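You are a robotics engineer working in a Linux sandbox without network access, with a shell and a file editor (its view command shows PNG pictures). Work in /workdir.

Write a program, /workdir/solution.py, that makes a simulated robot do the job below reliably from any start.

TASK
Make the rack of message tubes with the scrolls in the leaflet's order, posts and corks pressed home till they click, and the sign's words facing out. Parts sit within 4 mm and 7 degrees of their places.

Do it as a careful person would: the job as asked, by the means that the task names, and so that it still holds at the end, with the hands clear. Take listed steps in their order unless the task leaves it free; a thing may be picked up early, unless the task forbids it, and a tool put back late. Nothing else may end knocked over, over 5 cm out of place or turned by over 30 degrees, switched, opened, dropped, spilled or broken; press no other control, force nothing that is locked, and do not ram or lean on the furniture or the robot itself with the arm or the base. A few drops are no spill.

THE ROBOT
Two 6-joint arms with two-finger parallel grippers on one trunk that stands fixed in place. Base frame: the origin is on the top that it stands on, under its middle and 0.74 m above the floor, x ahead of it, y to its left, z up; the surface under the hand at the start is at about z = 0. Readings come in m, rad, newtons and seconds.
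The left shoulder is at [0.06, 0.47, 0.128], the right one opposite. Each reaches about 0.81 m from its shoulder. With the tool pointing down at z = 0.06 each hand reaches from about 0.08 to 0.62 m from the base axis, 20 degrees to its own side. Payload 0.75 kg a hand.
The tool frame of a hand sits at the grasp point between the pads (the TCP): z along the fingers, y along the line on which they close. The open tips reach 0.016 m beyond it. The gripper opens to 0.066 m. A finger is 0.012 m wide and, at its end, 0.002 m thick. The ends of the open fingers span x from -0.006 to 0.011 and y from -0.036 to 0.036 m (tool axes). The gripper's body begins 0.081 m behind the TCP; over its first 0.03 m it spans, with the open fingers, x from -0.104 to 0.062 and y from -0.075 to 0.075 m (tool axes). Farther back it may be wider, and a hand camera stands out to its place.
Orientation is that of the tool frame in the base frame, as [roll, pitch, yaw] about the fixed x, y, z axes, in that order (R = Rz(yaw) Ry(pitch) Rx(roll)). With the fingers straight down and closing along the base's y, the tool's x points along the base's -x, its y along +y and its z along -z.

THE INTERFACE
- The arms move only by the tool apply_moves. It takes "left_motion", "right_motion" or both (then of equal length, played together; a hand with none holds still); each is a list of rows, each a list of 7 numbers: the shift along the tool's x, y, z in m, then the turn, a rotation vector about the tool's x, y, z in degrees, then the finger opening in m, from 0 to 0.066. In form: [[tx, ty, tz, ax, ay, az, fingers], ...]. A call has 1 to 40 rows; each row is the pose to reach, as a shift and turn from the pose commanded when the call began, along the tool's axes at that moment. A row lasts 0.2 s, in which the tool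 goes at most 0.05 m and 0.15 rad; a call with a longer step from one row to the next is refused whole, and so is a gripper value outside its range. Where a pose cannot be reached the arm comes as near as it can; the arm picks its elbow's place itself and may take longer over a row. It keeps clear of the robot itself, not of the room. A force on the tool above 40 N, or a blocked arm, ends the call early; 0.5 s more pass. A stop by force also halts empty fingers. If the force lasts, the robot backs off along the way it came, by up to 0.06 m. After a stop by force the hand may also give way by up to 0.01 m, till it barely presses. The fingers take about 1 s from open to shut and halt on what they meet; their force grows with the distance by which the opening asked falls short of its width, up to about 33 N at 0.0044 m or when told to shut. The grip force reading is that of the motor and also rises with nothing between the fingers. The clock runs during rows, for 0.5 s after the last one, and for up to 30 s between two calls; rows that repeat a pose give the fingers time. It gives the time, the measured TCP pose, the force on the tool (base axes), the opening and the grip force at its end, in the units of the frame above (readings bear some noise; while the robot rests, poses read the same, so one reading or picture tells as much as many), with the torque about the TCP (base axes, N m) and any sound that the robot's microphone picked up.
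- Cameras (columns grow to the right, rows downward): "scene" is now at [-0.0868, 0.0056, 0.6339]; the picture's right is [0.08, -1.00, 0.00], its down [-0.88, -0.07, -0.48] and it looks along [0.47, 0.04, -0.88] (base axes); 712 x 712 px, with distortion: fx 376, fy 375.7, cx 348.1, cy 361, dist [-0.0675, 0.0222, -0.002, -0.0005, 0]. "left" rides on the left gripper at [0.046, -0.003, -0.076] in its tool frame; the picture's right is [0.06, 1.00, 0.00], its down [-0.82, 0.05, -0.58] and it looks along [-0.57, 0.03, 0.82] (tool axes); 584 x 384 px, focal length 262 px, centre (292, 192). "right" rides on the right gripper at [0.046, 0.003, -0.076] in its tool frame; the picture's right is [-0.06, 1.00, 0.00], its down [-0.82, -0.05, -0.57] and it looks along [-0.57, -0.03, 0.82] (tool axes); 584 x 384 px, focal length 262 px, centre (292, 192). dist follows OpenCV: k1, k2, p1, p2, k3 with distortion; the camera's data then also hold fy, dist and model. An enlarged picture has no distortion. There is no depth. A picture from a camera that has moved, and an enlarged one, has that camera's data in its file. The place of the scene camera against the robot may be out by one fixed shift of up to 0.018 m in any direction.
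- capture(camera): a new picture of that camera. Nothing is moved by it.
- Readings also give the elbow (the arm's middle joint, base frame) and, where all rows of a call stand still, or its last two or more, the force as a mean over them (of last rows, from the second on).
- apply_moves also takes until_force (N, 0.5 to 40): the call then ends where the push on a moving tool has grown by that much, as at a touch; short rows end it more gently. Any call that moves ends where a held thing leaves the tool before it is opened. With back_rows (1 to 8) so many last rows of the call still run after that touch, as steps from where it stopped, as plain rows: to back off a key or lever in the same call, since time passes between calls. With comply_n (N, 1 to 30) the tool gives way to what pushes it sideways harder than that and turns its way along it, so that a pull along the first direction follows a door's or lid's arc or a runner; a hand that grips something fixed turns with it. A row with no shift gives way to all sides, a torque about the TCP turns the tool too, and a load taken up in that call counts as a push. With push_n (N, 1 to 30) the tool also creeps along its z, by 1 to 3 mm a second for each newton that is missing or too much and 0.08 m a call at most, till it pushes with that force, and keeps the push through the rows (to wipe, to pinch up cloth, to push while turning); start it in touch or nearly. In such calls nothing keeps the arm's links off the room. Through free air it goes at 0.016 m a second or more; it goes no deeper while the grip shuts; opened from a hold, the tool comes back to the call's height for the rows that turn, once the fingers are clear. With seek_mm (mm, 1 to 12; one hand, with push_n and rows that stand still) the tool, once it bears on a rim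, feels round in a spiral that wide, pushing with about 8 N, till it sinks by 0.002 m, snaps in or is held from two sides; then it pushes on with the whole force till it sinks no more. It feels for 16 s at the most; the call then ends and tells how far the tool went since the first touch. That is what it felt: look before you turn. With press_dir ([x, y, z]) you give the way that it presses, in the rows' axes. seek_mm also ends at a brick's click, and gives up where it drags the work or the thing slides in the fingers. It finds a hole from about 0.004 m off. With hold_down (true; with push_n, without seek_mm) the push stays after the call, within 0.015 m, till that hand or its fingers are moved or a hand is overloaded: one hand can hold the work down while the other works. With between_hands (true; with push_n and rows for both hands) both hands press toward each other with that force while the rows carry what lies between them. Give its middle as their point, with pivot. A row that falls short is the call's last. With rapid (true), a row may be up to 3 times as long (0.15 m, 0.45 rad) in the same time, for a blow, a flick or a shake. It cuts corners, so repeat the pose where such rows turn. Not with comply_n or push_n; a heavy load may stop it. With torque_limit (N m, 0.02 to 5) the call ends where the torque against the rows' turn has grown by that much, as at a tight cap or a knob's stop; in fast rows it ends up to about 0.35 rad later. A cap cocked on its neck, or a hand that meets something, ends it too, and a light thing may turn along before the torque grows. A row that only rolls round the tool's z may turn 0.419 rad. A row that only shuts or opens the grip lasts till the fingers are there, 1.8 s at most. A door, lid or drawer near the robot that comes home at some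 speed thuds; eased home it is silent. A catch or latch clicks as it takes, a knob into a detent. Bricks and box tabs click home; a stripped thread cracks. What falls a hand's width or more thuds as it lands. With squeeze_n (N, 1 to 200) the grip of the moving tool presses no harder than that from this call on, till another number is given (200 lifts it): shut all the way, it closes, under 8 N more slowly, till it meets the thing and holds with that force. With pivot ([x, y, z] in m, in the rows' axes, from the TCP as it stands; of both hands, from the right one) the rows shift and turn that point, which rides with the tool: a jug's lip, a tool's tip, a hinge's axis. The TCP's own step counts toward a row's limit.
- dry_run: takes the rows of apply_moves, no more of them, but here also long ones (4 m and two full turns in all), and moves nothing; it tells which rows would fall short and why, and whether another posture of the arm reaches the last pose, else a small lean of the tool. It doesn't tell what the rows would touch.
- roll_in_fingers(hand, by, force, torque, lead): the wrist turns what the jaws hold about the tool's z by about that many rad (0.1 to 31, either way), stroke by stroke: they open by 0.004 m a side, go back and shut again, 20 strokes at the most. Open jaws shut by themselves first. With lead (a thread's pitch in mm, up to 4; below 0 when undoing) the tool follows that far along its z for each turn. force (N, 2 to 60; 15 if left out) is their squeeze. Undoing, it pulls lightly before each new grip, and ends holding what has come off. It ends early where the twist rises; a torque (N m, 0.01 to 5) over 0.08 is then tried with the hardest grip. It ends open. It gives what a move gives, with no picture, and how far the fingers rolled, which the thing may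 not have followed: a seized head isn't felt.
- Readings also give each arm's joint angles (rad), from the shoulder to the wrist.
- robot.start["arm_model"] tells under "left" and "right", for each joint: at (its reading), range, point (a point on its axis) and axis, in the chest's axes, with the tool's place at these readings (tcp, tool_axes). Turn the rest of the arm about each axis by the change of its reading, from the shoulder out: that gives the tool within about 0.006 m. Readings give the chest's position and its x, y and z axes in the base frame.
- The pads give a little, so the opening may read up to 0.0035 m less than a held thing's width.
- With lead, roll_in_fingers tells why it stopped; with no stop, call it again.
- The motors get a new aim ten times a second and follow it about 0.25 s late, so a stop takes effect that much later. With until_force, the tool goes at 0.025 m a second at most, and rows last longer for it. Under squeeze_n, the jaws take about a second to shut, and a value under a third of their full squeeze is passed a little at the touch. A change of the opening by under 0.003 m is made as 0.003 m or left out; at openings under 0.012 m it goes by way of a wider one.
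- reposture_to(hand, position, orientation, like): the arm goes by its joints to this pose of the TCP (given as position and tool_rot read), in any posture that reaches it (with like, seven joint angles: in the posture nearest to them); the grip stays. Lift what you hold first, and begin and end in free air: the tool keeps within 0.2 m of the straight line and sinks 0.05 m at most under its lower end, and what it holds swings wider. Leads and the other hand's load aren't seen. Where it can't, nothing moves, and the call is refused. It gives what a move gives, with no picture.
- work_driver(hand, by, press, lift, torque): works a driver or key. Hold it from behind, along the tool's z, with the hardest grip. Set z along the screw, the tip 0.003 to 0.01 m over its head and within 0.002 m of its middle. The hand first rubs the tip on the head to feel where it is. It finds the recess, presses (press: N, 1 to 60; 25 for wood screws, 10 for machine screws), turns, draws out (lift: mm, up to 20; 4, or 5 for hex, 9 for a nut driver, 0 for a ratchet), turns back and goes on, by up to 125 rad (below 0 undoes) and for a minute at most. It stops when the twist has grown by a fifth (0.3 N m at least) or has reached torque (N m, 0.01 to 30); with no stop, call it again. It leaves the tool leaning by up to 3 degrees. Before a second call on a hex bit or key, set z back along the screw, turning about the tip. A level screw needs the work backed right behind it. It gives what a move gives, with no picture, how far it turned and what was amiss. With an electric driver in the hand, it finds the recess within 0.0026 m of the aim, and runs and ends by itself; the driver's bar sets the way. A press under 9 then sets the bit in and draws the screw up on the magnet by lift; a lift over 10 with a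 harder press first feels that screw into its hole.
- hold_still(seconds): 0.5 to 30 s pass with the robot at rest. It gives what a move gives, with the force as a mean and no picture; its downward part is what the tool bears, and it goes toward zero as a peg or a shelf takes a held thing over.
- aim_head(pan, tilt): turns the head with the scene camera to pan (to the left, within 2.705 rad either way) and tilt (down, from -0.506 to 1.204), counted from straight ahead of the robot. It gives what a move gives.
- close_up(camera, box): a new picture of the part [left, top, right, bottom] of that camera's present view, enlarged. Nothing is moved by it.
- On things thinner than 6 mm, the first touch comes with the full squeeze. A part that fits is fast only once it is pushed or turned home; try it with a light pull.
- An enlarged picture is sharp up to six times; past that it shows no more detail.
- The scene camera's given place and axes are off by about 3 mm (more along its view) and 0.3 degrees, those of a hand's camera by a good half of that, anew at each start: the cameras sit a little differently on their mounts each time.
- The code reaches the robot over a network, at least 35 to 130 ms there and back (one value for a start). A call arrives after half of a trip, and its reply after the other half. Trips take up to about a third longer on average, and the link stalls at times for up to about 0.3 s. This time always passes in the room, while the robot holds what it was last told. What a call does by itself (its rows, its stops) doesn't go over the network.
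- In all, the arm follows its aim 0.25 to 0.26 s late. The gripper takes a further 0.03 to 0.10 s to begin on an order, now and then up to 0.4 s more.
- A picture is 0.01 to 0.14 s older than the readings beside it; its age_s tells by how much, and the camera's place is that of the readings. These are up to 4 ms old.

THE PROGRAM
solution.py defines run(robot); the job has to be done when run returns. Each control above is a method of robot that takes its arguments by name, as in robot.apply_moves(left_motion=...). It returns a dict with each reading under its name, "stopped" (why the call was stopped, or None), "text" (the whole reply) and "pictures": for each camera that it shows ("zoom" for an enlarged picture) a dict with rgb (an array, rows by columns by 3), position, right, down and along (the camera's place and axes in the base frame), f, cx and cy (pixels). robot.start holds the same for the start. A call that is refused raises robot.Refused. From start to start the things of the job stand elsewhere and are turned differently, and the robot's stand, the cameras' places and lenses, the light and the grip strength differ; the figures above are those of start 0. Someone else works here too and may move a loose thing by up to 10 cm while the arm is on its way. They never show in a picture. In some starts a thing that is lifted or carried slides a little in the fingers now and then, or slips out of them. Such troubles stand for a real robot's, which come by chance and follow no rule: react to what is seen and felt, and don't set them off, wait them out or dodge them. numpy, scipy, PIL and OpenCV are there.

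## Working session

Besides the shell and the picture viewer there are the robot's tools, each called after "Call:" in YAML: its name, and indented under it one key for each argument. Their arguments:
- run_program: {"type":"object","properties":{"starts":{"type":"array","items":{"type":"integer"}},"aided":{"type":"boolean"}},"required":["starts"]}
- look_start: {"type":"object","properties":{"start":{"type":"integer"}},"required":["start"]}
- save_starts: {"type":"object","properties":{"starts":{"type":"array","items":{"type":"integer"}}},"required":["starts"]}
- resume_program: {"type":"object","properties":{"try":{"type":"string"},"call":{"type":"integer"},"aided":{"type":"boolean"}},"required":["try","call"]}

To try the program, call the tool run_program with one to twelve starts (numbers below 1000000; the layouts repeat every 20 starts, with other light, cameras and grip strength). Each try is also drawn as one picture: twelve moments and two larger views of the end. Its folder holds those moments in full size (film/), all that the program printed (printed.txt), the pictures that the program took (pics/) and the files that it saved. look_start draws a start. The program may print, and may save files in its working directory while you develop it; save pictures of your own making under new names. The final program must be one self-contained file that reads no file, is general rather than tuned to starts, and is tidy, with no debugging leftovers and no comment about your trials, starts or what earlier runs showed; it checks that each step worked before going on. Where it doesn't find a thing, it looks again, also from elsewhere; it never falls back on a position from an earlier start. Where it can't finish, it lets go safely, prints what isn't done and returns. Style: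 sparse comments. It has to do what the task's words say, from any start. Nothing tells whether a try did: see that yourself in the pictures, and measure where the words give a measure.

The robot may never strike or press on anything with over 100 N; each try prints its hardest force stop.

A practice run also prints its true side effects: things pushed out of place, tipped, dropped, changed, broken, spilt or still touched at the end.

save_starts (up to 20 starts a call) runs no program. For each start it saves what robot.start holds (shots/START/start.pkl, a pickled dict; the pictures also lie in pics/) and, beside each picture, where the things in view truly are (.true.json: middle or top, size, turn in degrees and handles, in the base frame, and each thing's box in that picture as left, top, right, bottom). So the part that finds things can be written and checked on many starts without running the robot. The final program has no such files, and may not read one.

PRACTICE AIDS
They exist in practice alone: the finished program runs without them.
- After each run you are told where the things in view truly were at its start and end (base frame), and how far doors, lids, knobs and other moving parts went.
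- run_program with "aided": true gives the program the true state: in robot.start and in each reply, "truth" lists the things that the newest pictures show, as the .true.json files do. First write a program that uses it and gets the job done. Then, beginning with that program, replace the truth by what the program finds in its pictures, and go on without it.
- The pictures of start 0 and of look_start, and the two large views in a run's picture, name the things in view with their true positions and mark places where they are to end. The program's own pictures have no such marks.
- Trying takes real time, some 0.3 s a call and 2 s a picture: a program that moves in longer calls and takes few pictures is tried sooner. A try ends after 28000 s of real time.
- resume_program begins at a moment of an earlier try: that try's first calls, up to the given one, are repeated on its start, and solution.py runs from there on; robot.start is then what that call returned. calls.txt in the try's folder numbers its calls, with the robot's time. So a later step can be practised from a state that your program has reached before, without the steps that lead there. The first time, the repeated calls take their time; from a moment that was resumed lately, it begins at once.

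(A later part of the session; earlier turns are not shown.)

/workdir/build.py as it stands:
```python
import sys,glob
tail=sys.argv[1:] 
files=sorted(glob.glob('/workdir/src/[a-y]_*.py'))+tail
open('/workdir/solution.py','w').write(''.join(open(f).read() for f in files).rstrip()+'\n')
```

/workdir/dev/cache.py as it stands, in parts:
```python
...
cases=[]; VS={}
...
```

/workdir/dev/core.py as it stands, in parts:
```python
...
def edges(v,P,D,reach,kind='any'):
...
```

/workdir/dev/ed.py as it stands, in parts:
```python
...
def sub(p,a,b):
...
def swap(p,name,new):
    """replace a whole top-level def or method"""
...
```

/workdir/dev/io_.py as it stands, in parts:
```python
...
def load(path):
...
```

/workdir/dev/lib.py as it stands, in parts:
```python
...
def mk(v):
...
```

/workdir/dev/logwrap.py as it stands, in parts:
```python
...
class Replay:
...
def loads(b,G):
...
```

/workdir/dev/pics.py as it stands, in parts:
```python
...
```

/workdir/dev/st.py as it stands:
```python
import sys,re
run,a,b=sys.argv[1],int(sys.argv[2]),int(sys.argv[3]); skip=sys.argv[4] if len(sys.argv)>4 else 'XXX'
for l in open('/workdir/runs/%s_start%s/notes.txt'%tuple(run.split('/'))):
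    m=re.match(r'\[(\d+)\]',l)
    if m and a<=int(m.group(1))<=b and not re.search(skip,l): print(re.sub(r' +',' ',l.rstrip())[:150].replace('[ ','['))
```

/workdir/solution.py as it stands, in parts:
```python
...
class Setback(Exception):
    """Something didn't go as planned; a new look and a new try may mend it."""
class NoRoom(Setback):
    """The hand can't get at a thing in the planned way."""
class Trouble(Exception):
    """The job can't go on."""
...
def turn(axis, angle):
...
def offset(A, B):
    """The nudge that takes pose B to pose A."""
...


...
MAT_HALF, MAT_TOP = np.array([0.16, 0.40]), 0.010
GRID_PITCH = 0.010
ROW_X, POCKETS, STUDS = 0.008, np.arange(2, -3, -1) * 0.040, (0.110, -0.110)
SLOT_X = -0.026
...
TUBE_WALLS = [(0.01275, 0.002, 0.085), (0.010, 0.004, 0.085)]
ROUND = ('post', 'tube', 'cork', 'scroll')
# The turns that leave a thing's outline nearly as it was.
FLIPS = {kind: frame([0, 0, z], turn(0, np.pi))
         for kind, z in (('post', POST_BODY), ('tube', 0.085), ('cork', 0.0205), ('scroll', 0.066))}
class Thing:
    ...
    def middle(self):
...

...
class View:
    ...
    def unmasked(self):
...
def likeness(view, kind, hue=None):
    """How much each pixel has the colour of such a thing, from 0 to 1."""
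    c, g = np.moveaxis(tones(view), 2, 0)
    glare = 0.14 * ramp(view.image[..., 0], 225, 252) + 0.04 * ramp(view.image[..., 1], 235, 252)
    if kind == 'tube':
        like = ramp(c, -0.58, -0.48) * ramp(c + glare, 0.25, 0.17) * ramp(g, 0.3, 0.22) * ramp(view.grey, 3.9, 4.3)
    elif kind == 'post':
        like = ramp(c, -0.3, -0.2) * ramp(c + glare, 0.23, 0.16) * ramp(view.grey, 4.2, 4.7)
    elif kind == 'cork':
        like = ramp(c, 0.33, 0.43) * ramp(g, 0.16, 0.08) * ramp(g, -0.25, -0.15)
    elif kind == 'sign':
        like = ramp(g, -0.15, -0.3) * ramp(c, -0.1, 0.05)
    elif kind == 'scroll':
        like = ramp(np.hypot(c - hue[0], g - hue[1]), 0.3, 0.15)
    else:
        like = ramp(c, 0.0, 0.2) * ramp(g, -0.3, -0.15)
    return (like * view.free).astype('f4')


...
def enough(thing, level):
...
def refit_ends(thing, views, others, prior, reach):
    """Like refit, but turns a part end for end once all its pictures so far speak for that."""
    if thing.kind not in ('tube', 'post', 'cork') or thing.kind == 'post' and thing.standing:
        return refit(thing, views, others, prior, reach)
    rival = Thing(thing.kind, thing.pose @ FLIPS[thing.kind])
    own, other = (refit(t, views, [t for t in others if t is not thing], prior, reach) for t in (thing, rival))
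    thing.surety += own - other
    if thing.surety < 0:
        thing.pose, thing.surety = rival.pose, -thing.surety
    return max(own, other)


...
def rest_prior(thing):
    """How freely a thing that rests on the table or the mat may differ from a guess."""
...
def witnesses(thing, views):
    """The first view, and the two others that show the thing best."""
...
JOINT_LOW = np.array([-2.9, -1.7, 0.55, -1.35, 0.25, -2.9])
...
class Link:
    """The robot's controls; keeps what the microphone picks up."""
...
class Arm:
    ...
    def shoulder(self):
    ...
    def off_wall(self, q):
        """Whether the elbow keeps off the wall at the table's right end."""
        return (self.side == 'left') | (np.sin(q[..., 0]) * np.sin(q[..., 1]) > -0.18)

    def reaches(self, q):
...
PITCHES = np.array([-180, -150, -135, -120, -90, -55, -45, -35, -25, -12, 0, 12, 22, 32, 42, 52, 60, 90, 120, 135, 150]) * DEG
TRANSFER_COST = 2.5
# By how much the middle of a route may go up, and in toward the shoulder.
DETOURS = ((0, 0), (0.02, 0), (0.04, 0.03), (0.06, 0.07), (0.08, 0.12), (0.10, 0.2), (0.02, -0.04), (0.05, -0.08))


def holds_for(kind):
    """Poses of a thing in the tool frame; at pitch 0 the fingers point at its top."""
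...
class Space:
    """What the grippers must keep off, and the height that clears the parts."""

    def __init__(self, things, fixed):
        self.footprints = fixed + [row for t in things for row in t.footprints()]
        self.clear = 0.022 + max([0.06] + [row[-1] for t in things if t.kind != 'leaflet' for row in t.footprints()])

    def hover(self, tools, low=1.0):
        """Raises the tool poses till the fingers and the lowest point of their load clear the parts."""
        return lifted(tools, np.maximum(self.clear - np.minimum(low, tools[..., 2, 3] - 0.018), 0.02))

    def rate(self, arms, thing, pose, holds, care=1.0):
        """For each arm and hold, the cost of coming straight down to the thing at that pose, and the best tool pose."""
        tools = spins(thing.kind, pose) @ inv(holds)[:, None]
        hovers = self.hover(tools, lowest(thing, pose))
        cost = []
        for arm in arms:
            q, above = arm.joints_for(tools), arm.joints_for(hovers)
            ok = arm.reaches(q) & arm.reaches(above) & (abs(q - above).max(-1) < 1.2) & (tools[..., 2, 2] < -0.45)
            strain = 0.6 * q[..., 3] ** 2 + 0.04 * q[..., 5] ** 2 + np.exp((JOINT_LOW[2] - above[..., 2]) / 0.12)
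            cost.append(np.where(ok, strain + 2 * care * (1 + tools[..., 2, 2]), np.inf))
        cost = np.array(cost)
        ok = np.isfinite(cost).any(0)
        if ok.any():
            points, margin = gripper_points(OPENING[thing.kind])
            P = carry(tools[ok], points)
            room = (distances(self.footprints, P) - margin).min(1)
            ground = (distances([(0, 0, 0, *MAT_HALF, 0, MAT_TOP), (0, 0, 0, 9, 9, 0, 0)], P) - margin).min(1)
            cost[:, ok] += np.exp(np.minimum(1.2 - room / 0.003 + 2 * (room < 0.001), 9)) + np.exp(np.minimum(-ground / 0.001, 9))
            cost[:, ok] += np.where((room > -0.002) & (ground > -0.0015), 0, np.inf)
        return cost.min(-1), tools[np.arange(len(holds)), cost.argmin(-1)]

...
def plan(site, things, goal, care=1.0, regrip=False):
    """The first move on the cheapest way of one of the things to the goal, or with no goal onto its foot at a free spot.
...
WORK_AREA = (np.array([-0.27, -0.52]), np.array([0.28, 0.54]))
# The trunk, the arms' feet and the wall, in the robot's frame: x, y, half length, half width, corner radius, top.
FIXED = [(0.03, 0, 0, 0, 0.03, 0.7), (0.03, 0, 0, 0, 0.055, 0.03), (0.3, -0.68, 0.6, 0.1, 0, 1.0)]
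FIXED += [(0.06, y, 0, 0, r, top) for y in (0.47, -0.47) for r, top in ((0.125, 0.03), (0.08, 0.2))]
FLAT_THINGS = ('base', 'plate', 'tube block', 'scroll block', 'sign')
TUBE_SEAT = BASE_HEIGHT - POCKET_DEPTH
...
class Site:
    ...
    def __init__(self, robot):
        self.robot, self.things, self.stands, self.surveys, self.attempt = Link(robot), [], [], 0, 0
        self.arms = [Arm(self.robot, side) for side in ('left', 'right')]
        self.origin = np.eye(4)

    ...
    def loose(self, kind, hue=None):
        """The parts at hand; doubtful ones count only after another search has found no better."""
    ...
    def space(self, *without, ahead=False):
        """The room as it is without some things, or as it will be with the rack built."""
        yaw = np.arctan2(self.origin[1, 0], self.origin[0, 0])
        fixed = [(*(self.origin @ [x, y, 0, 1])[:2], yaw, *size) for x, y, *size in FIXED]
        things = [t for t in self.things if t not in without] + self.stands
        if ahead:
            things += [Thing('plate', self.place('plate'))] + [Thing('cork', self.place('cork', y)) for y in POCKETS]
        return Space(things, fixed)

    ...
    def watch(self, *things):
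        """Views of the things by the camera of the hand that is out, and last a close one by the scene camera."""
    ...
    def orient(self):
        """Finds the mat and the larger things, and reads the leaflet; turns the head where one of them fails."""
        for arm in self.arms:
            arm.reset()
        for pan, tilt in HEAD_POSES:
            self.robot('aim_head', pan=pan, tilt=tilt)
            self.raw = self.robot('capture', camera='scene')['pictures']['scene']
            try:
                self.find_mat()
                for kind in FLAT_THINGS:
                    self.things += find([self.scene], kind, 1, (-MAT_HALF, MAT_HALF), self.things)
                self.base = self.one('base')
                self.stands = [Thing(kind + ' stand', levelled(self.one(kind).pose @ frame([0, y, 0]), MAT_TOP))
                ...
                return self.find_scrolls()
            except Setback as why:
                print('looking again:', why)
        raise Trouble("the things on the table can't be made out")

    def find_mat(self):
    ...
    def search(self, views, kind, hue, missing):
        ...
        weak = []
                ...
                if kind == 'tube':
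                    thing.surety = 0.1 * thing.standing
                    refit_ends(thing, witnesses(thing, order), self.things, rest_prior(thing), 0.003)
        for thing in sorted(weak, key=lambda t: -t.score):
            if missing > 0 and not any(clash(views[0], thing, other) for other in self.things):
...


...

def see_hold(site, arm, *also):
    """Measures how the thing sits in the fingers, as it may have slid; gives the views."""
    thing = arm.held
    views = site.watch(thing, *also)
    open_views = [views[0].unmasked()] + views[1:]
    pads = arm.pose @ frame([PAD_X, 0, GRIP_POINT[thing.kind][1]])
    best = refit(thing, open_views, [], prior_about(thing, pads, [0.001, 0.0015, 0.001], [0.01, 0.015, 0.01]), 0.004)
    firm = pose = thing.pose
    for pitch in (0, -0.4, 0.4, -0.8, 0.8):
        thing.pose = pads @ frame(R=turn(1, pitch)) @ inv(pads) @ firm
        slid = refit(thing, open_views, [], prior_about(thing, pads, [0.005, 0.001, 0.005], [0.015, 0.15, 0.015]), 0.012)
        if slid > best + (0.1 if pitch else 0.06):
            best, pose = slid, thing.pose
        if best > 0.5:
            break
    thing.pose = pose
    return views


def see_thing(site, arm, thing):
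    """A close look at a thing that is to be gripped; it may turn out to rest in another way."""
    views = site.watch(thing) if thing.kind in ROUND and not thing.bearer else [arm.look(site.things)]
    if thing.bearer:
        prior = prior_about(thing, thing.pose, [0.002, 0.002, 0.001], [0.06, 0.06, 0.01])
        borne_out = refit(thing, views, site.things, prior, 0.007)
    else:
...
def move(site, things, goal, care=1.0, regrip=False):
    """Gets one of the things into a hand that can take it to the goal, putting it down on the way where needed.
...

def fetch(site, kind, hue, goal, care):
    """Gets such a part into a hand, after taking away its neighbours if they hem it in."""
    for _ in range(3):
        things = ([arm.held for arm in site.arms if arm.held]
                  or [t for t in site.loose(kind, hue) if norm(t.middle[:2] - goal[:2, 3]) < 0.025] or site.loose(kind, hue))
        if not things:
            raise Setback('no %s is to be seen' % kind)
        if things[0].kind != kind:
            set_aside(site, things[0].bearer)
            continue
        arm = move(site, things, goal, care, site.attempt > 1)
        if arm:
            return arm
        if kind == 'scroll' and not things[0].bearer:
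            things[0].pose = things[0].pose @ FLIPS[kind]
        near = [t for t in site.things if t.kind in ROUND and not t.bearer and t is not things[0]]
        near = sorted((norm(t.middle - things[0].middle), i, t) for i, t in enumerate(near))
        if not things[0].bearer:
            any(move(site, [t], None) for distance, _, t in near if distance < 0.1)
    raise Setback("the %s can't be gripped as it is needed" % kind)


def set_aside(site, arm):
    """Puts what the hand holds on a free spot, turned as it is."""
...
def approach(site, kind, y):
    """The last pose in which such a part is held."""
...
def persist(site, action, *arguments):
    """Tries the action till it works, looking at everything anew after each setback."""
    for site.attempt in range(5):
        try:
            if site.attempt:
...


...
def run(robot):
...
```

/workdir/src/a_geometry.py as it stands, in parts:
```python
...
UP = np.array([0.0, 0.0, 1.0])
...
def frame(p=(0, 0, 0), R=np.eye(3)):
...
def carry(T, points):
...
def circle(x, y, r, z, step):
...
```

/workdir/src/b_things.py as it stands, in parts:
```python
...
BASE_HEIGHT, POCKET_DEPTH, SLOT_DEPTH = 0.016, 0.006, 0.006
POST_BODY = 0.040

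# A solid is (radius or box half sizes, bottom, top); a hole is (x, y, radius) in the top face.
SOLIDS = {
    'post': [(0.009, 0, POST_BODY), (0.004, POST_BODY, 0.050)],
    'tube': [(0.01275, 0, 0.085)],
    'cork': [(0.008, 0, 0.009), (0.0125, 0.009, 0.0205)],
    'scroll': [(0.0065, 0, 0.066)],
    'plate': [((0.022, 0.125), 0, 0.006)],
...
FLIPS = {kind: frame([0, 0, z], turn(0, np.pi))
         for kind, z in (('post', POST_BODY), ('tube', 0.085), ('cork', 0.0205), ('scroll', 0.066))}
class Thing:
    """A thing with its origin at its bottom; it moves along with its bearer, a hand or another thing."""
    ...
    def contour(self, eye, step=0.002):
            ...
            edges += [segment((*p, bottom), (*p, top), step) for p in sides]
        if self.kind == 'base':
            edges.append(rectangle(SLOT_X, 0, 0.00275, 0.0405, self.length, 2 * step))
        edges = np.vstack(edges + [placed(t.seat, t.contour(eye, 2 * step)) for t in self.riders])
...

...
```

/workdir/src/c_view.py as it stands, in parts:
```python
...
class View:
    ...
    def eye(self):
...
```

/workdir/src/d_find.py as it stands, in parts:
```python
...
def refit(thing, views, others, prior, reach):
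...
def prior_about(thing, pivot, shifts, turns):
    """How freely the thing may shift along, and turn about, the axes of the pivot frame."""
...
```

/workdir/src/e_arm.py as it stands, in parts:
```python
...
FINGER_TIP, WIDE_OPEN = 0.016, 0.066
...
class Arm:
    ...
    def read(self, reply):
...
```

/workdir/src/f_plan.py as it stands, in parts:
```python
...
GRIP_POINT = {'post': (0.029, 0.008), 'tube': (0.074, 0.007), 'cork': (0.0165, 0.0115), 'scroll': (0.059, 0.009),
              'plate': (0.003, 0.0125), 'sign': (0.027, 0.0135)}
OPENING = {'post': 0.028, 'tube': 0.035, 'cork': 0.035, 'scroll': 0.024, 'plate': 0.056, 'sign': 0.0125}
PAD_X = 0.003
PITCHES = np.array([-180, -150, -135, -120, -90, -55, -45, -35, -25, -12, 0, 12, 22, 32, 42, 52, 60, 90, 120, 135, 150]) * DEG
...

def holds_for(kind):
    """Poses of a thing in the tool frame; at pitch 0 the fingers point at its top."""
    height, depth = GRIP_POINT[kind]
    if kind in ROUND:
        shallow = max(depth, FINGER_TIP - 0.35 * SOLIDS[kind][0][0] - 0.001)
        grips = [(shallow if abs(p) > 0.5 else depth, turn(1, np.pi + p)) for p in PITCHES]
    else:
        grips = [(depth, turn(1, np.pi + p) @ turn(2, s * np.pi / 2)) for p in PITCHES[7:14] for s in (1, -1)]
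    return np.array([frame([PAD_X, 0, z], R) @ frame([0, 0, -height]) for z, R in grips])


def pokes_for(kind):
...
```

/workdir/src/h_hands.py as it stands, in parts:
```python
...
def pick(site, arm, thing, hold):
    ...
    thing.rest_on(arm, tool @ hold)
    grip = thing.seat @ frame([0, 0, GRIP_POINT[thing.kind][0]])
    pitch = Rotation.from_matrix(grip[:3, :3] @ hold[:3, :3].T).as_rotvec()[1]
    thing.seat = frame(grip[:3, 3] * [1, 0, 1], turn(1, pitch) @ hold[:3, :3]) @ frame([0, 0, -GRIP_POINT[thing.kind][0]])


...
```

```bash
cd /workdir && cat > dev/rd.py <<'E'
import pickle,sys,numpy as np
np.set_printoptions(precision=3,suppress=True,linewidth=220)
L=pickle.load(open('/workdir/runs/%s_start%s/log.pkl'%tuple(sys.argv[1].split('/')),'rb')); s=sys.argv[2]
for c in [c for a in sys.argv[3:] for c in range(int(a.split('-')[0]),int(a.split('-')[-1])+1)]:
    n,k,r=L[c]
    if s+'_position' in r: print(c,len(k.get(s+'_motion',[])),(r['stopped'] or '')[:16],r.get('heard') or '',*[np.array(r[s+'_'+x]) for x in ('position','ft_force','wrist_torque','joint angles','gripper_width')])
E
python3 dev/rd.py 022/17 right 532-543 577-582; echo; python3 dev/rd.py 022/16 right 300-312
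```

```text
532 1   [ 0.432 -0.302  0.081] [0.8 2.7 5.6] [-0.27  0.37  0.  ] [ 0.445  0.01   0.     2.18  -0.105  0.421  0.202] 0.0119
533 11   [ 0.43  -0.3    0.193] [ -0.3   0.3 -10.3] [ 0.21 -0.31 -0.01] [ 0.44  -0.15   0.     1.951 -0.026  0.81   0.106] 0.0119
534 12   [0.388 0.08  0.211] [-16.7 -27.7 -11.8] [ 0.23 -0.22 -0.11] [ 1.019  0.731  0.     0.602  0.047  1.26  -0.028] 0.0119
535 3   [0.387 0.084 0.198] [-14.5 -23.8  -9.1] [0.17 0.01 0.  ] [ 1.025  0.773  0.     0.562  0.045  1.286 -0.031] 0.0119
538 9 stopped in row 6  [0.389 0.083 0.186] [-6.  -9.6 -4.3] [ 0.21 -0.07  0.01] [ 1.021  0.759  0.     0.627  0.045  1.241 -0.037] 0.0119
539 6   [0.389 0.083 0.187] [-4.6 -9.2 -9.8] [ 0.2  -0.04  0.01] [ 1.021  0.759  0.     0.623  0.042  1.243 -0.037] 0.0119
540 3   [0.387 0.081 0.225] [-17.1 -27.8 -12.9] [ 0.31 -0.12  0.03] [ 1.021  0.775  0.     0.471  0.042  1.347 -0.033] 0.0119
541 20   [ 0.253 -0.45   0.299] [10.8  2.1  8.7] [ 0.14 -0.42  0.04] [ 0.075 -0.52   0.     1.817  0.024  1.834  0.075] 0.0119
542 0   [ 0.25  -0.451  0.299] [-0.7 -1.4  0.7] [ 0.08 -0.21  0.07] [ 0.098 -0.522  0.     1.82   0.003  1.843  0.099] 0.0119
577 23   [0.386 0.079 0.214] [-16.9 -29.4 -11.6] [ 0.04  0.07 -0.02] [ 1.023  0.738  0.     0.578  0.04   1.29  -0.023] 0.0119
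578 3   [0.386 0.083 0.2  ] [-17.9 -30.1 -13. ] [ 0.36 -0.09 -0.04] [ 1.026  0.778  0.     0.545  0.037  1.304 -0.028] 0.0119
581 9 stopped in row 7  [0.389 0.082 0.185] [-13.8 -22.5 -11.6] [ 0.3  -0.12  0.03] [ 1.021  0.754  0.     0.639  0.044  1.232 -0.033] 0.0119
582 6   [0.389 0.084 0.195] [ 1.2  2.  -2.2] [-0.27  0.19  0.02] [ 1.021  0.754  0.     0.609  0.045  1.246 -0.033] 0.0119

300 11   [ 0.432 -0.346  0.199] [ 2.2  0.  -8.5] [ 0.09 -0.27 -0.01] [ 0.318 -0.22   0.     2.014  0.01   0.782 -0.033] 0.0118
301 13   [0.386 0.033 0.213] [-10.6 -16.7  -5.9] [-0.19  0.22  0.02] [ 0.986  0.48   0.     1.044  0.033  1.045 -0.068] 0.0118
302 2   [0.388 0.037 0.201] [-12.3 -18.8  -7.1] [ 0.2  -0.22 -0.06] [ 0.986  0.517  0.     1.014  0.035  1.063 -0.075] 0.0118
305 9   [0.387 0.037 0.18 ] [12.  18.   4.5] [-0.29  0.13 -0.01] [ 0.991  0.497  0.     1.122  0.028  0.953 -0.079] 0.0118
306 9   [0.387 0.036 0.18 ] [4.3 5.4 6. ] [-0.32  0.12 -0.06] [ 0.99   0.497  0.     1.121  0.028  0.96  -0.077] 0.0118
307 9   [0.386 0.036 0.172] [2.6 2.7 6.1] [-0.32  0.13 -0.04] [ 0.991  0.504  0.     1.134  0.026  0.944 -0.072] 0.0118
308 1   [0.386 0.037 0.171] [2.1 3.1 7.3] [-0.33  0.15 -0.04] [ 0.991  0.504  0.     1.138  0.026  0.939 -0.073] 0.0118
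309 6   [0.387 0.037 0.134] [0.5 3.  6.1] [-0.3   0.17  0.03] [ 0.991  0.525  0.     1.229  0.028  0.829 -0.077] 0.0118
310 1   [0.387 0.037 0.134] [2.3 2.3 1.7] [-0.11  0.16  0.01] [ 0.991  0.525  0.     1.23   0.03   0.824 -0.077] 0.0118
311 1   [0.387 0.037 0.134] [-3.1 -5.1 -1.8] [ 0.29 -0.11  0.06] [ 0.991  0.525  0.     1.23   0.024  0.827 -0.077] 0.0238
312 3   [0.387 0.037 0.153] [-0.7 -0.8 -7.8] [ 0.31 -0.12  0.03] [ 0.991  0.513  0.     1.183  0.026  0.885 -0.077] 0.0238
```

```bash
cd /workdir && python3 - <<'E'
import pickle,glob,numpy as np
A=[]
for f in glob.glob('runs/0[12][0129]_start*/log.pkl'):
    if '/010' in f or '/011' in f or '/012' in f: continue
    L=pickle.load(open(f,'rb'))
    for i,(n,k,r) in enumerate(L):
        for s in ('left','right'):
            if s+'_motion' in k:
                q=r[s+'_joint angles']; A.append((q[3],np.linalg.norm(r[s+'_ft_force']),r[s+'_position'][2]))
                if r['stopped']: print(f[5:-8],i,s,np.round(q,2),r['stopped'][:60])
A=np.array(A)
for lo in np.arange(.3,1.5,.1):
    m=(A[:,0]>=lo)&(A[:,0]<lo+.1)
    if m.any(): print('%.1f'%lo,m.sum(),np.percentile(A[m,1],[50,90,100]).round(0))
E
python3 dev/st.py 022/18 40 225 'fit (base|tube|scroll block|sign|cork)|peck|grip' | cut -c1-120 | head -75
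```

```text
022_start17 538 right [ 1.02  0.76  0.    0.63  0.04  1.24 -0.04] stopped in row 6 (right hand): the force on the tool passed 
022_start17 581 right [ 1.02  0.75  0.    0.64  0.04  1.23 -0.03] stopped in row 7 (right hand): the force on the tool passed 
022_start17 624 right [ 1.02  0.76  0.    0.62  0.04  1.25 -0.04] stopped in row 6 (right hand): the force on the tool passed 
022_start17 661 right [ 1.02  0.74  0.    0.68  0.04  1.2  -0.02] stopped in row 8 (right hand): the force on the tool passed 
022_start17 704 right [ 1.02  0.74  0.    0.68  0.04  1.2  -0.02] stopped in row 7 (right hand): the force on the tool passed 
020_start10 556 right [ 0.88  0.62  0.    1.11 -0.03  1.4  -0.09] stopped in row 1 (right hand): the force on the tool passed 
019_start2 196 left [ 0.78  0.45  0.    1.38  0.05  1.33 -0.07] stopped in row 1 (left hand): the force on the tool passed i
019_start6 97 right [ 0.69 -0.43  0.    2.33  0.02  1.14 -0.17] stopped in row 23 (right hand): the arm was blocked (upper a
019_start6 137 right [ 0.73 -0.42  0.    2.34 -0.01  1.09  0.1 ] stopped in row 22 (right hand): the arm was blocked (upper a
019_start6 141 right [ 0.7  -0.42  0.    2.27 -0.02  1.18  0.11] stopped in row 2 (right hand): the arm was blocked (upper ar
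019_start0 138 right [ 0.71 -0.46  0.    2.38  0.02  1.04 -0.  ] stopped in row 16 (right hand): the force on the tool passed
019_start0 142 right [ 0.7  -0.47  0.    2.31  0.02  1.13 -0.01] stopped in row 2 (right hand): the arm was blocked (upper ar
0.3 1 [30. 30. 30.]
0.4 2 [35. 35. 35.]
0.5 19 [34. 37. 38.]
0.6 39 [29. 33. 40.]
0.7 119 [26. 33. 36.]
0.8 213 [21. 30. 38.]
0.9 464 [15. 28. 34.]
1.0 636 [10. 26. 33.]
1.1 752 [ 9. 24. 36.]
1.2 498 [ 9. 20. 30.]
1.3 681 [ 9. 20. 36.]
1.4 645 [10. 18. 25.]
[40] fit plate r5 [0. 0. -0.1 0.1 -3.7 0.1] 0.928
[40] ENDS tube up 1.0 0.1 0.156
[40] ENDS tube up 1.0 0.1 0.124
[40] ENDS tube up 1.0 0.1 0.148
[40] ENDS tube up 1.0 0.1 0.134
[40] ENDS tube up 1.0 0.1 0.157
[40] SURVEY t[-25 292 53]:1.14 t[37 255 52]:1.12 t[-10 167 52]:0.98 t[113 201 52]:0.96 t[119 348 52]:0.88 p[-148 37 19]:
[40] STEP 1 post 0.11
[40] PLAN post cost 6.26 left from [-177.6 289.3 12.5] up -0.3 pitch -55 (array([-40., 370., 10.]), 1) cpu 1.1
[45] fit post r7 [0.9 1. 0.8 5.6 -14.9 -4.7] 0.878 unlocated
[45] fit post r7 [0.9 0.9 0.9 5.8 -15.8 -4.6] 0.871 unlocated
[45] ENDS post up -0.3 0.03 0.0376
[48] sink 1 [0.6 1. -0.1 5.3 -4.6 0.4] push -0.1
[54] fit post r4 [-0.1 -0.6 -0.4 0.5 5.7 0. ] 0.633
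[54] fit post r12 [0. -0. -0. 0.1 1.9 0. ] 0.634
[55] sink 0 [-0.4 -1.9 12.5 -11.5 6. 6.1] push 11.0
[55] LETGO post [0. 0. 8.5]
[58] PLAN post cost 0.321 left from [-40.4 368.1 35. ] up 1.0 pitch 12 goal cpu 0.2
[62] fit post r7 [0.4 2.3 0.3 -0.3 0.7 0. ] 0.559
[65] sink 1 [-0.4 -0. -0.2 -1.9 8.3 7.9] push -1.4
[71] fit post r4 [-0.6 -0.2 -0.3 -2.6 0.7 -0. ] 0.424
[71] fit post r12 [0.2 -0.3 9.5 -0.8 2.2 -0. ] 0.716
[71] ENTER post left tilt 12
[74] sink 0 [0.7 -2.6 14.6 -21.2 -14.1 2.3] push 11.3
[74] ENTERED 0
[78] fit post r4 [-0.8 1.2 -1.1 1.8 2.9 0. ] 0.369
[78] fit post r12 [-1.1 1.7 0.7 -46.8 -32.8 -0.1] 0.412
[78] fit post r12 [-0.1 -0.3 1. 265.5 215.1 2.4] 0.345
[78] fit post r12 [2.7 -3.3 2.3 85.1 73.7 1.1] 0.494
[78] fit post r12 [-1.3 1.7 -4.7 53.9 46.2 -1.1] 0.122
[78] fit post r12 [2.4 -2.7 1.8 8.1 3.7 -2.4] 0.374
[78] ENTER post left tilt 12
[81] sink 0 [2.9 -4.7 23.8 -39.1 -40. -9.7] push 17.8
[81] ENTERED 0
[86] fit post r4 [-0.1 -0.1 0.2 0.3 -0.9 0. ] 0.46
[86] fit post r12 [2.5 6.4 -4.4 -3.9 8.7 -0. ] 0.439
[86] fit post r12 [0.4 1.1 -0.3 -196.4 78.4 1.8] 0.64
[86] ENTER post left tilt 41
[89] sink 0 [0.3 -1.4 16.3 -6.9 -14. -11.3] push 12.7
[89] ENTERED 0
[92] fit post r4 [0.2 0.1 0.7 2.1 6.7 -0. ] 0.647
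[92] fit post r12 [-0.2 -0.7 0.4 14.1 -1.6 -0.1] 0.66
[92] ENTER post left tilt 30
[95] sink 0 [1. -0. 15. -3.5 -15.6 -7.5] push 10.6
[95] ENTERED 0
[99] fit post r4 [0. 0.2 1. -4.3 3.9 0. ] 0.703
[99] fit post r12 [-0. -0.1 0.1 -0.5 1.3 -0. ] 0.704
[99] ENTER post left tilt 30
[102] sink 0 [1.4 -0.6 14.9 -7.2 -16.3 -10.7] push 13.4
[102] ENTERED 0
[106] fit post r4 [0. 0. 1.2 -1.5 3. -0. ] 0.649
[106] fit post r12 [-0.1 -0.4 0.2 6.7 -1. -0. ] 0.643
[106] ENTER post left tilt 30
[109] sink 0 [0.8 -1.2 15.8 -1.1 -12.4 -10. ] push 12.8
[109] ENTERED 0
[113] fit post r4 [-0. -0.1 0.3 1.6 1. -0. ] 0.631
[113] fit post r12 [-0.1 -0.3 0.2 5.9 -1.2 -0. ] 0.633
[113] ENTER post left tilt 31
[116] sink 0 [0.6 -1.2 15.5 2. -15.9 -8.9] push 8.7
[116] ENTERED 0
[116] SETBACK the post didn't go over its stud
[116] RECOVER
[151] fit plate r5 [0.2 -0. -0.3 -0.7 -1.1 -0.5] 0.727
[151] fit post r5 [0.1 -0.1 -0. -20.3 -5.3 -6.2] 0.895
[151] SURVEY t[-25 292 53]:1.14 t[37 255 53]:1.12 t[-11 168 52]:0.98 t[113 201 53]:0.96 t[119 348 53]:0.88 p[-148 37 19]
[151] PLAN post cost 3 left from [-57.1 436. 296.4] up 0.8 pitch 31 goal cpu 1.1
[156] fit post r4 [-0.3 -0.1 0.7 3.7 8.5 0. ] 0.688
[156] fit post r12 [-0. -0. 0. 1.5 2.9 0. ] 0.694
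[156] ENTER post left tilt 30
[159] sink 0 [-0.3 -0.4 14.8 -15.3 2.8 2.1] push 11.4
[159] ENTERED 0
[164] fit post r4 [-0.2 0.1 1.6 -7.3 -5.1 -0. ] 0.623
[164] fit post r12 [-0.1 -0.2 0.1 -0.4 -3.6 0. ] 0.623
[164] ENTER post left tilt 30
[167] sink 0 [0.1 -1.4 14.6 -7.5 -14.2 -5.7] push 12.0
```

```bash
cd /workdir && export OMP_NUM_THREADS=1; python3 dev/pics.py 022/18:45,54,54s,62,71,71s,99,99s
```

```text
(no output)
```

View /workdir/v/a.png

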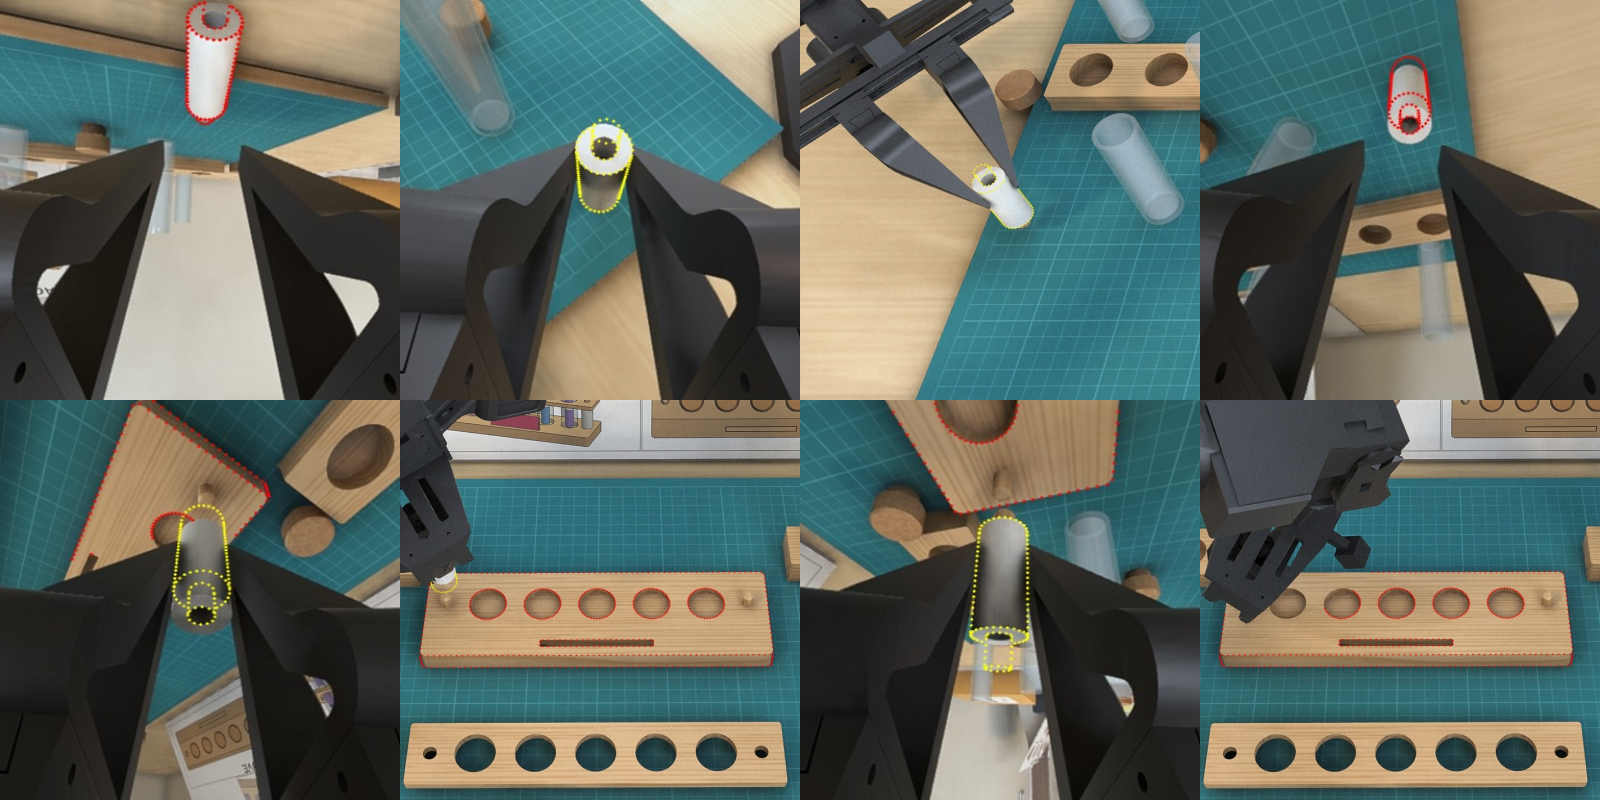

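```bash
cd /workdir && python3 dev/st.py 022/18 168 226 'fit (base|tube|scroll block|sign|cork|plate)|peck|grip' | cut -c1-120 | tail -22; cat dev/cache.py; cat src/a_geometry.py | sed -n 14,35p
```

```text
[172] ENTER post left tilt 30
[175] sink 0 [-0.2 -0.4 15. -2.6 -12.6 -5. ] push 10.1
[175] ENTERED 0
[180] fit post r4 [0.6 0.4 1.2 -6.8 13.5 -0.1] 0.605
[180] fit post r12 [0.1 0.1 0.1 -4.8 8.3 -0. ] 0.613
[180] ENTER post left tilt 31
[183] sink 0 [-0.9 -0.6 14.2 -20.9 2.8 6.7] push 11.2
[183] ENTERED 0
[188] fit post r4 [0.2 0.3 2. -5.9 13. -0. ] 0.618
[188] fit post r12 [0.3 0. -0.1 -8.6 18. -0. ] 0.631
[188] ENTER post left tilt 30
[191] sink 0 [2.5 -1.2 15.5 -16. -20.9 -4.8] push 13.9
[191] ENTERED 0
[191] SETBACK no room for the left hand with the post
[191] RECOVER
[224] fit post r5 [-0.6 -0. 1.4 17.6 4.6 8.9] 0.953
[224] ENDS tube up 1.0 0.1 0.138
[224] SURVEY t[-25 292 53]:1.14 t[37 255 53]:1.12 t[-11 168 52]:0.98 t[113 201 53]:0.96 p[-148 37 20]:1.32 c[151 -266 20
[224] PLAN none post
[224] PLAN none post
[224] PLAN none post
[224] RECOVER
import sys; sys.path.insert(0,'/workdir/dev')
d=sys.argv[1]
exec(open(d+'/solution.py').read())
cases=[]; VS={}
def pk(v):
    if id(v.rgb) not in VS: VS[id(v.rgb)]=v.rgb,(cv2.imencode('.png',v.rgb)[1],v.pose,v.f,v.centre,np.packbits(v.free>.5))
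    return VS[id(v.rgb)][1]
def tt(t): return (t.kind,t.pose.copy(),t.hue)
def truth():
    return [(t['name'],t['centre'],t['tilt'],t['yaw']) for t in ROBOT.truth or []]
G['picture']=lambda *a,**k:None
@hook(G,'refit')
def _(old,thing,views,others,prior,reach):
    b=thing.pose.copy(); r=old(thing,views,others,prior,reach)
    if SITE and (reach<.01 or thing.bearer in SITE.arms):
        cases.append(dict(type='fit',call=calls(),kind=thing.kind,before=b,after=thing.pose.copy(),views=[pk(v) for v in views],prior=prior,reach=reach,held=thing.bearer in SITE.arms,truth=truth(),others=[tt(t) for t in others if t is not thing],r=r,tool=thing.bearer.pose if thing.bearer in SITE.arms else None))
    return r
@hook(G,'find')
def _(old,views,kind,count,area,known,hue=None):
    r=old(views,kind,count,area,known,hue)
    cases.append(dict(type='find',call=calls(),kind=kind,count=count,area=area,views=[pk(v) for v in views],others=[tt(t) for t in known],found=[tt(t) for t in r],hue=hue,truth=truth())); return r
try: run(logwrap.Replay(d))
except logwrap.Done as e: print(d,'ended at',e)
pickle.dump(cases,open(d+'/cases.pkl','wb'))

UP = np.array([0.0, 0.0, 1.0])
DEG = np.pi / 180


class Setback(Exception):
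    """Something didn't go as planned; a new look and a new try may mend it."""


class NoRoom(Setback):
    """The hand can't get at a thing in the planned way."""


class Trouble(Exception):
    """The job can't go on."""


# ---------------------------------------------------------------- geometry

def unit(v):
    return v / (norm(v, axis=-1, keepdims=True) + 1e-12)
```

```bash
cd /workdir && export OMP_NUM_THREADS=1 OPENBLAS_NUM_THREADS=1 && cat > /tmp/e.py <<'E'
exec(open('/workdir/dev/ed.py').read())
sub('b',"""        if self.kind == 'base':
""","""        if self.kind == 'post':
            edges.append(circle(0, 0, SOCKET_RADIUS, 0, step / 2))
        if self.kind == 'base':
""")
sub('b',"POST_BODY = 0.040\n","POST_BODY, SOCKET_RADIUS = 0.040, 0.0042\n")
E
python3 /tmp/e.py; (timeout 500 python3 dev/cache.py runs/022_start18 & timeout 500 python3 dev/cache.py runs/022_start14; wait); cat > dev/y4.py <<'E'
exec(open('/workdir/dev/lib.py').read())
import collections
M=collections.defaultdict(list)
for c in cases(sys.argv[1]):
    if c['type']=='fit' and c['held'] and c['reach']==.004 and c['kind'] in ('post','tube','cork'):
        vs=[mk(v) for v in c['views']]; t=Thing(c['kind'],c['after']); pads=c['tool']@frame([PAD_X,0,GRIP_POINT[t.kind][1]])
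        r=[]
        for F in (np.eye(4),FLIPS[t.kind]):
            t.pose=c['after']@F; r.append(refit(t,vs,[],prior_about(t,pads,[.005,.001,.005],[.015,.15,.015]),.012))
        M[t.kind].append((r[0]-r[1],r[0],c['run'][:3]+'/'+c['run'][9:]+':%d'%c['call']))
for k,v in M.items():
    v.sort(); print(k,len(v),np.percentile([x[0] for x in v],[10,50,90])*100,' '.join('%s %.2f(%.2f)'%(n,m,o) for m,o,n in v[:16 if k=='post' else 6]))
E
(python3 dev/y4.py '019*' > /tmp/o1 & python3 dev/y4.py '02*' > /tmp/o2; wait); cat /tmp/o1 /tmp/o2
```

```text
setback: the post didn't go over its stud
setback: no room for the left hand with the post
setback: the post can't be gripped as it is needed
setback: the post can't be gripped as it is needed
setback: the post can't be gripped as it is needed
not done: too many setbacks
setback: the post is not where it was
setback: the cork can't be gripped as it is needed
setback: the cork can't be gripped as it is needed
setback: the cork can't be gripped as it is needed
setback: the cork can't be gripped as it is needed
setback: the cork can't be gripped as it is needed
not done: too many setbacks
post 27 [ 3.8  5.5 10.2] 019/0:132 0.00(0.50) 019/7:70 0.04(0.72) 019/5:73 0.04(0.80) 019/3:70 0.04(0.70) 019/4:109 0.04(0.71) 019/2:53 0.04(0.74) 019/3:53 0.04(0.74) 019/8:71 0.04(0.75) 019/0:70 0.04(0.74) 019/5:115 0.05(0.76) 019/3:152 0.05(0.76) 019/8:127 0.05(0.77) 019/7:53 0.05(0.79) 019/4:70 0.06(0.77) 019/2:70 0.06(0.69) 019/6:70 0.06(0.77)
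tube 32 [-7.6  4.4  6.6] 019/5:333 -0.14(0.42) 019/5:348 -0.10(0.36) 019/5:404 -0.08(0.51) 019/8:208 -0.08(0.40) 019/5:283 -0.07(0.53) 019/5:421 -0.06(0.50)
cork 12 [25.2 33.7 39.8] 019/4:348 0.23(0.55) 019/4:377 0.25(0.58) 019/4:451 0.28(0.63) 019/3:405 0.30(0.57) 019/4:516 0.32(0.64) 019/3:499 0.34(0.72)
post 32 [-13.9   4.5  10.4] 022/18:86 -0.31(0.44) 022/18:156 -0.14(0.69) 022/18:54 -0.14(0.63) 022/18:164 -0.14(0.62) 022/18:92 -0.13(0.66) 022/18:106 -0.12(0.64) 022/18:113 -0.12(0.63) 022/18:180 -0.12(0.61) 022/18:78 -0.09(0.41) 022/18:71 -0.09(0.72) 022/18:172 -0.09(0.69) 022/18:99 -0.07(0.70) 022/18:188 -0.06(0.63) 022/18:311 -0.05(0.62) 022/14:54 0.01(0.79) 020/11:72 0.04(0.76)
tube 16 [4.9 6.3 8.2] 020/11:205 0.04(0.62) 022/14:254 0.05(0.65) 022/14:227 0.05(0.62) 022/14:345 0.06(0.43) 020/10:267 0.06(0.68) 020/10:220 0.06(0.64)
cork 15 [24.  34.6 44.7] 020/10:534 0.04(0.36) 020/10:501 0.22(0.60) 020/11:487 0.27(0.58) 022/14:516 0.29(0.61) 020/11:423 0.30(0.71) 020/11:573 0.32(0.69)
```

```bash
cd /workdir && export OMP_NUM_THREADS=1 OPENBLAS_NUM_THREADS=1 && cat > /tmp/e.py <<'E'
exec(open('/workdir/dev/ed.py').read())
sub('b',"GRID_PITCH = 0.010\n","GRID_PITCH, TABLE_END = 0.010, 0.605\n")
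sub('b',"ROUND = ('post', 'tube', 'cork', 'scroll')\n","ROUND = ('post', 'tube', 'cork', 'scroll')\nUNLIKE_ENDS = ROUND[:3]\n")
sub('d',"""    if thing.kind not in ('tube', 'post', 'cork') or thing.kind == 'post' and thing.standing:
""","""    if thing.kind not in UNLIKE_ENDS or thing.kind == 'post' and thing.standing and not thing.bearer:
""")
sub('d',"    thing.surety += own - other\n","    thing.surety = min(thing.surety, 0.1) + own - other\n")
sub('e','''        return (self.side == 'left') | (np.sin(q[..., 0]) * np.sin(q[..., 1]) > -0.18)
''','''        return self.shoulder[1] + 0.3 * np.sin(q[..., 0]) * np.sin(q[..., 1]) > 0.09 - TABLE_END
''')
sub('g','''# The trunk, the arms' feet and the wall, in the robot's frame: x, y, half length, half width, corner radius, top.
FIXED = [(0.03, 0, 0, 0, 0.03, 0.7), (0.03, 0, 0, 0, 0.055, 0.03), (0.3, -0.68, 0.6, 0.1, 0, 1.0)]
FIXED += [(0.06, y, 0, 0, r, top) for y in (0.47, -0.47) for r, top in ((0.125, 0.03), (0.08, 0.2))]
''','''# The robot's trunk and its arms' feet, in its own frame: x, y, radius, top.
ROBOT_BODY = [(0.03, 0, 0.03, 0.7), (0.03, 0, 0.055, 0.03)]
ROBOT_BODY += [(0.06, y, r, top) for y in (0.47, -0.47) for r, top in ((0.125, 0.03), (0.08, 0.2))]
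# Footprints of the wall at the table's right end, and of what is kept beyond its left end.
NEIGHBOURS = [(0, side * (TABLE_END + 0.2), 0, 0.7, 0.2, 0, top) for side, top in ((-1, 1.0), (1, 0.07))]
''')
sub('g','''        yaw = np.arctan2(self.origin[1, 0], self.origin[0, 0])
        fixed = [(*(self.origin @ [x, y, 0, 1])[:2], yaw, *size) for x, y, *size in FIXED]
''','''        body = [(*(self.origin @ [x, y, 0, 1])[:2], 0, 0, 0, r, top) for x, y, r, top in ROBOT_BODY]
''')
sub('g',"return Space(things, fixed)","return Space(things, body + NEIGHBOURS, self.mishaps)")
sub('g',"""        self.robot, self.things, self.stands, self.surveys, self.attempt = Link(robot), [], [], 0, 0
""","""        self.robot, self.things, self.stands = Link(robot), [], []
        self.surveys, self.attempt, self.mishaps = 0, 0, []
""")
sub('g',"""                if kind == 'tube':
                    thing.surety = 0.1 * thing.standing
                    refit_ends(thing, witnesses(thing, order), self.things, rest_prior(thing), 0.003)
""","""                thing.surety = 0.1 * thing.standing
                refit_ends(thing, witnesses(thing, order), self.things, rest_prior(thing), 0.004)
""")
sub('f','''    """What the grippers must keep off, and the height that clears the parts."""

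    def __init__(self, things, fixed):
''','''    """What the grippers must keep off, the tool poses that have failed, and the height that clears the parts."""

    def __init__(self, things, fixed, mishaps):
        self.mishaps = mishaps
''')
sub('f',"np.exp((JOINT_LOW[2] - above[..., 2]) / 0.12)\n","np.exp((STRETCHED - above[..., 2]) / 0.1)\n")
sub('f',"""        cost = np.array(cost)
""","""        cost = np.array(cost) + sum(2 * np.exp(-((offset(tools, T) * [25, 25, 15, 5, 5, 3]) ** 2).sum(-1)) for T in self.mishaps)
""")
sub('f',"TRANSFER_COST = 2.5\n","""TRANSFER_COST = 2.5
# With the elbow straighter than this, the joints' friction reads as a force that may stop the arm.
STRETCHED = 0.8
""")
swap('h','see_hold','''def see_hold(site, arm, *also):
    """Measures how the thing sits in the fingers, as it may have slid; gives the views."""
    thing = arm.held
    views = site.watch(thing, *also)
    open_views = [views[0].unmasked()] + views[1:]
    pads = arm.pose @ frame([PAD_X, 0, GRIP_POINT[thing.kind][1]])
    best = refit(thing, open_views, [], prior_about(thing, pads, [0.001, 0.0015, 0.001], [0.01, 0.015, 0.01]), 0.004)
    firm = pose = thing.pose

    def slide(fitting):
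        return fitting(thing, open_views, [], prior_about(thing, pads, [0.005, 0.001, 0.005], [0.015, 0.15, 0.015]), 0.012)

    for pitch in (0, -0.4, 0.4, -0.8, 0.8):
        thing.pose = pads @ frame(R=turn(1, pitch)) @ inv(pads) @ firm
        slid = slide(refit)
        if slid > best + (0.1 if pitch else 0.06):
            best, pose = slid, thing.pose
        if best > enough(thing, 0.55):
            break
    thing.pose = pose
    if thing.kind in UNLIKE_ENDS and slide(refit_ends) and thing.pose[:3, 2] @ pose[:3, 2] < 0:
        raise NoRoom('the %s is held the wrong way round' % thing.kind)
    thing.pose = pose
    return views
''')
swap('h','fetch','''def fetch(site, kind, hue, goal, care):
    """Gets such a part into a hand, after taking away its neighbours if they hem it in."""
    for _ in range(4):
        things = ([arm.held for arm in site.arms if arm.held]
                  or [t for t in site.loose(kind, hue) if norm(t.middle[:2] - goal[:2, 3]) < 0.025] or site.loose(kind, hue))
        if not things:
            raise Setback('no %s is to be seen' % kind)
        arm = things[0].kind == kind and move(site, things, goal, care, site.attempt > 1)
        if arm:
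            return arm
        busy = [arm for arm in site.arms if arm.held]
        if busy:
            set_aside(site, busy[0])
        elif not things[0].bearer:
            if kind == 'scroll':
                things[0].pose = things[0].pose @ FLIPS[kind]
            near = [t for t in site.things if t.kind in ROUND and not t.bearer and t is not things[0]]
            near = sorted((norm(t.middle - things[0].middle), i, t) for i, t in enumerate(near))
            any(move(site, [t], None) for distance, _, t in near if distance < 0.1)
    raise Setback("the %s can't be gripped as it is needed" % kind)
''')
sub('i',"""    for site.attempt in range(5):
""","""    site.mishaps = []
    for site.attempt in range(6):
""")
sub('i',"""        except Setback as why:
            print('setback:', why)
    raise Trouble('too many setbacks')""","""        except Setback as why:
            print('setback:', why)
            site.mishaps += [arm.pose for arm in site.arms if not arm.parked]
    raise Trouble('too many setbacks')""")
E
python3 /tmp/e.py && python3 build.py dev/devtail.py && ls runs/022_start14/state* | tail -2 && cat > dev/y5.py <<'E'
import sys; sys.path.insert(0,'/workdir/dev')
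exec(open('/workdir/solution.py').read())
import glob
def load(run,k):
    global SITE,ROBOT
    d='/workdir/runs/%s_start%s'%tuple(run.split('/')); ROBOT=logwrap.Replay(d)
    s=SITE=logwrap.loads(open(glob.glob(d+'/state%02d_*'%k)[0],'rb').read(),G); s.mishaps=[]; return s
if __name__=='__main__':
    s=load('022/14',19); t=s.loose('cork')[0]; print(t.middle*1e3,t.pose[2,2])
    print(s.space(t).rate(s.arms,t,t.pose,holds_for('cork'))[0])
    plan(s,[t],approach(s,'cork',-.08),5)
    s=load('022/17',10); plan(s,s.loose('scroll',s.hues[0]),approach(s,'scroll',.08),1)
    s=load('022/17',9); plan(s,s.loose('tube'),approach(s,'tube',.08),2)
    s=load('022/15',9); plan(s,s.loose('tube'),approach(s,'tube',.08),2)
    print('\n'.join(LOG))
E
python3 dev/y5.py
```

```text
runs/022_start14/state18_577.pkl
runs/022_start14/state19_615.pkl
[  98.6 -445.7   10.9] -0.9999972607025276
[[inf inf inf inf inf inf inf inf inf inf inf inf inf inf inf inf inf inf inf inf inf]
 [0.4 inf inf inf inf inf inf inf inf inf inf inf inf inf inf inf inf inf inf inf inf]]
[0] PLAN none cork
[0] PLAN scroll cost 1.85 right from [  71.7 -306.8   46.6] up 1.0 pitch 42 goal cpu 0.2
[0] PLAN tube cost 5.04 left from [163.8 454.5   9.6] up 0.0 pitch 90 (array([-91.2, 233.2,  22.7]), 0) cpu 1.3
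[0] PLAN tube cost 5.22 left from [141.3 454.5  11.3] up 0.0 pitch -90 (array([-27.5, 170. ,  22.7]), 0) cpu 1.2
```

```bash
cd /workdir && export OMP_NUM_THREADS=1 OPENBLAS_NUM_THREADS=1 && cat > /tmp/e.py <<'E'
exec(open('/workdir/dev/ed.py').read())
sub('f',"OPENING = {","""# The height that is gripped where the fingers come from the thing's foot.
FOOT_GRIP = {'post': 0.020, 'tube': 0.011, 'cork': 0.012, 'scroll': 0.020}
OPENING = {""")
swap('f','holds_for','''def holds_for(kind):
    """Poses of a thing in the tool frame; at pitch 0 the fingers point at its top."""
    height, depth = GRIP_POINT[kind]
    if kind in ROUND:
        shallow = max(depth, FINGER_TIP - 0.35 * SOLIDS[kind][0][0] - 0.001)
        grips = [(FOOT_GRIP[kind] if abs(p) > 2 else height, shallow if abs(p) > 0.5 else depth, turn(1, np.pi + p))
                 for p in PITCHES]
    else:
        grips = [(height, depth, turn(1, np.pi + p) @ turn(2, s * np.pi / 2)) for p in PITCHES[7:14] for s in (1, -1)]
    return np.array([frame([PAD_X, 0, z], R) @ frame([0, 0, -h]) for h, z, R in grips])
''')
sub('h',"""    grip = thing.seat @ frame([0, 0, GRIP_POINT[thing.kind][0]])
""","""    up_to_pads = frame(UP * carry(inv(hold), about[None])[0])
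    grip = thing.seat @ up_to_pads
""")
sub('h',"@ frame([0, 0, -GRIP_POINT[thing.kind][0]])\n","@ inv(up_to_pads)\n")
E
python3 /tmp/e.py && python3 build.py dev/devtail.py && python3 dev/y5.py
```

```text
[  98.6 -445.7   10.9] -0.9999972607025276
[[inf inf inf inf inf inf inf inf inf inf inf inf inf inf inf inf inf inf inf inf inf]
 [0.  0.7 1.2 inf inf inf inf inf inf inf inf inf inf inf inf inf inf inf inf inf 0.4]]
[0] PLAN cork cost 10.1 right from [  98.6 -445.7   10.9] up -1.0 pitch 150 (array([-135.1, -111.1,   22.5]), 0) cpu 1.9
[0] PLAN scroll cost 1.85 right from [  71.7 -306.8   46.6] up 1.0 pitch 42 goal cpu 0.2
[0] PLAN tube cost 5.04 left from [163.8 454.5   9.6] up 0.0 pitch 90 (array([-91.2, 233.2,  22.7]), 0) cpu 1.4
[0] PLAN tube cost 5.22 left from [141.3 454.5  11.3] up 0.0 pitch -90 (array([-27.5, 170. ,  22.7]), 0) cpu 1.2
```

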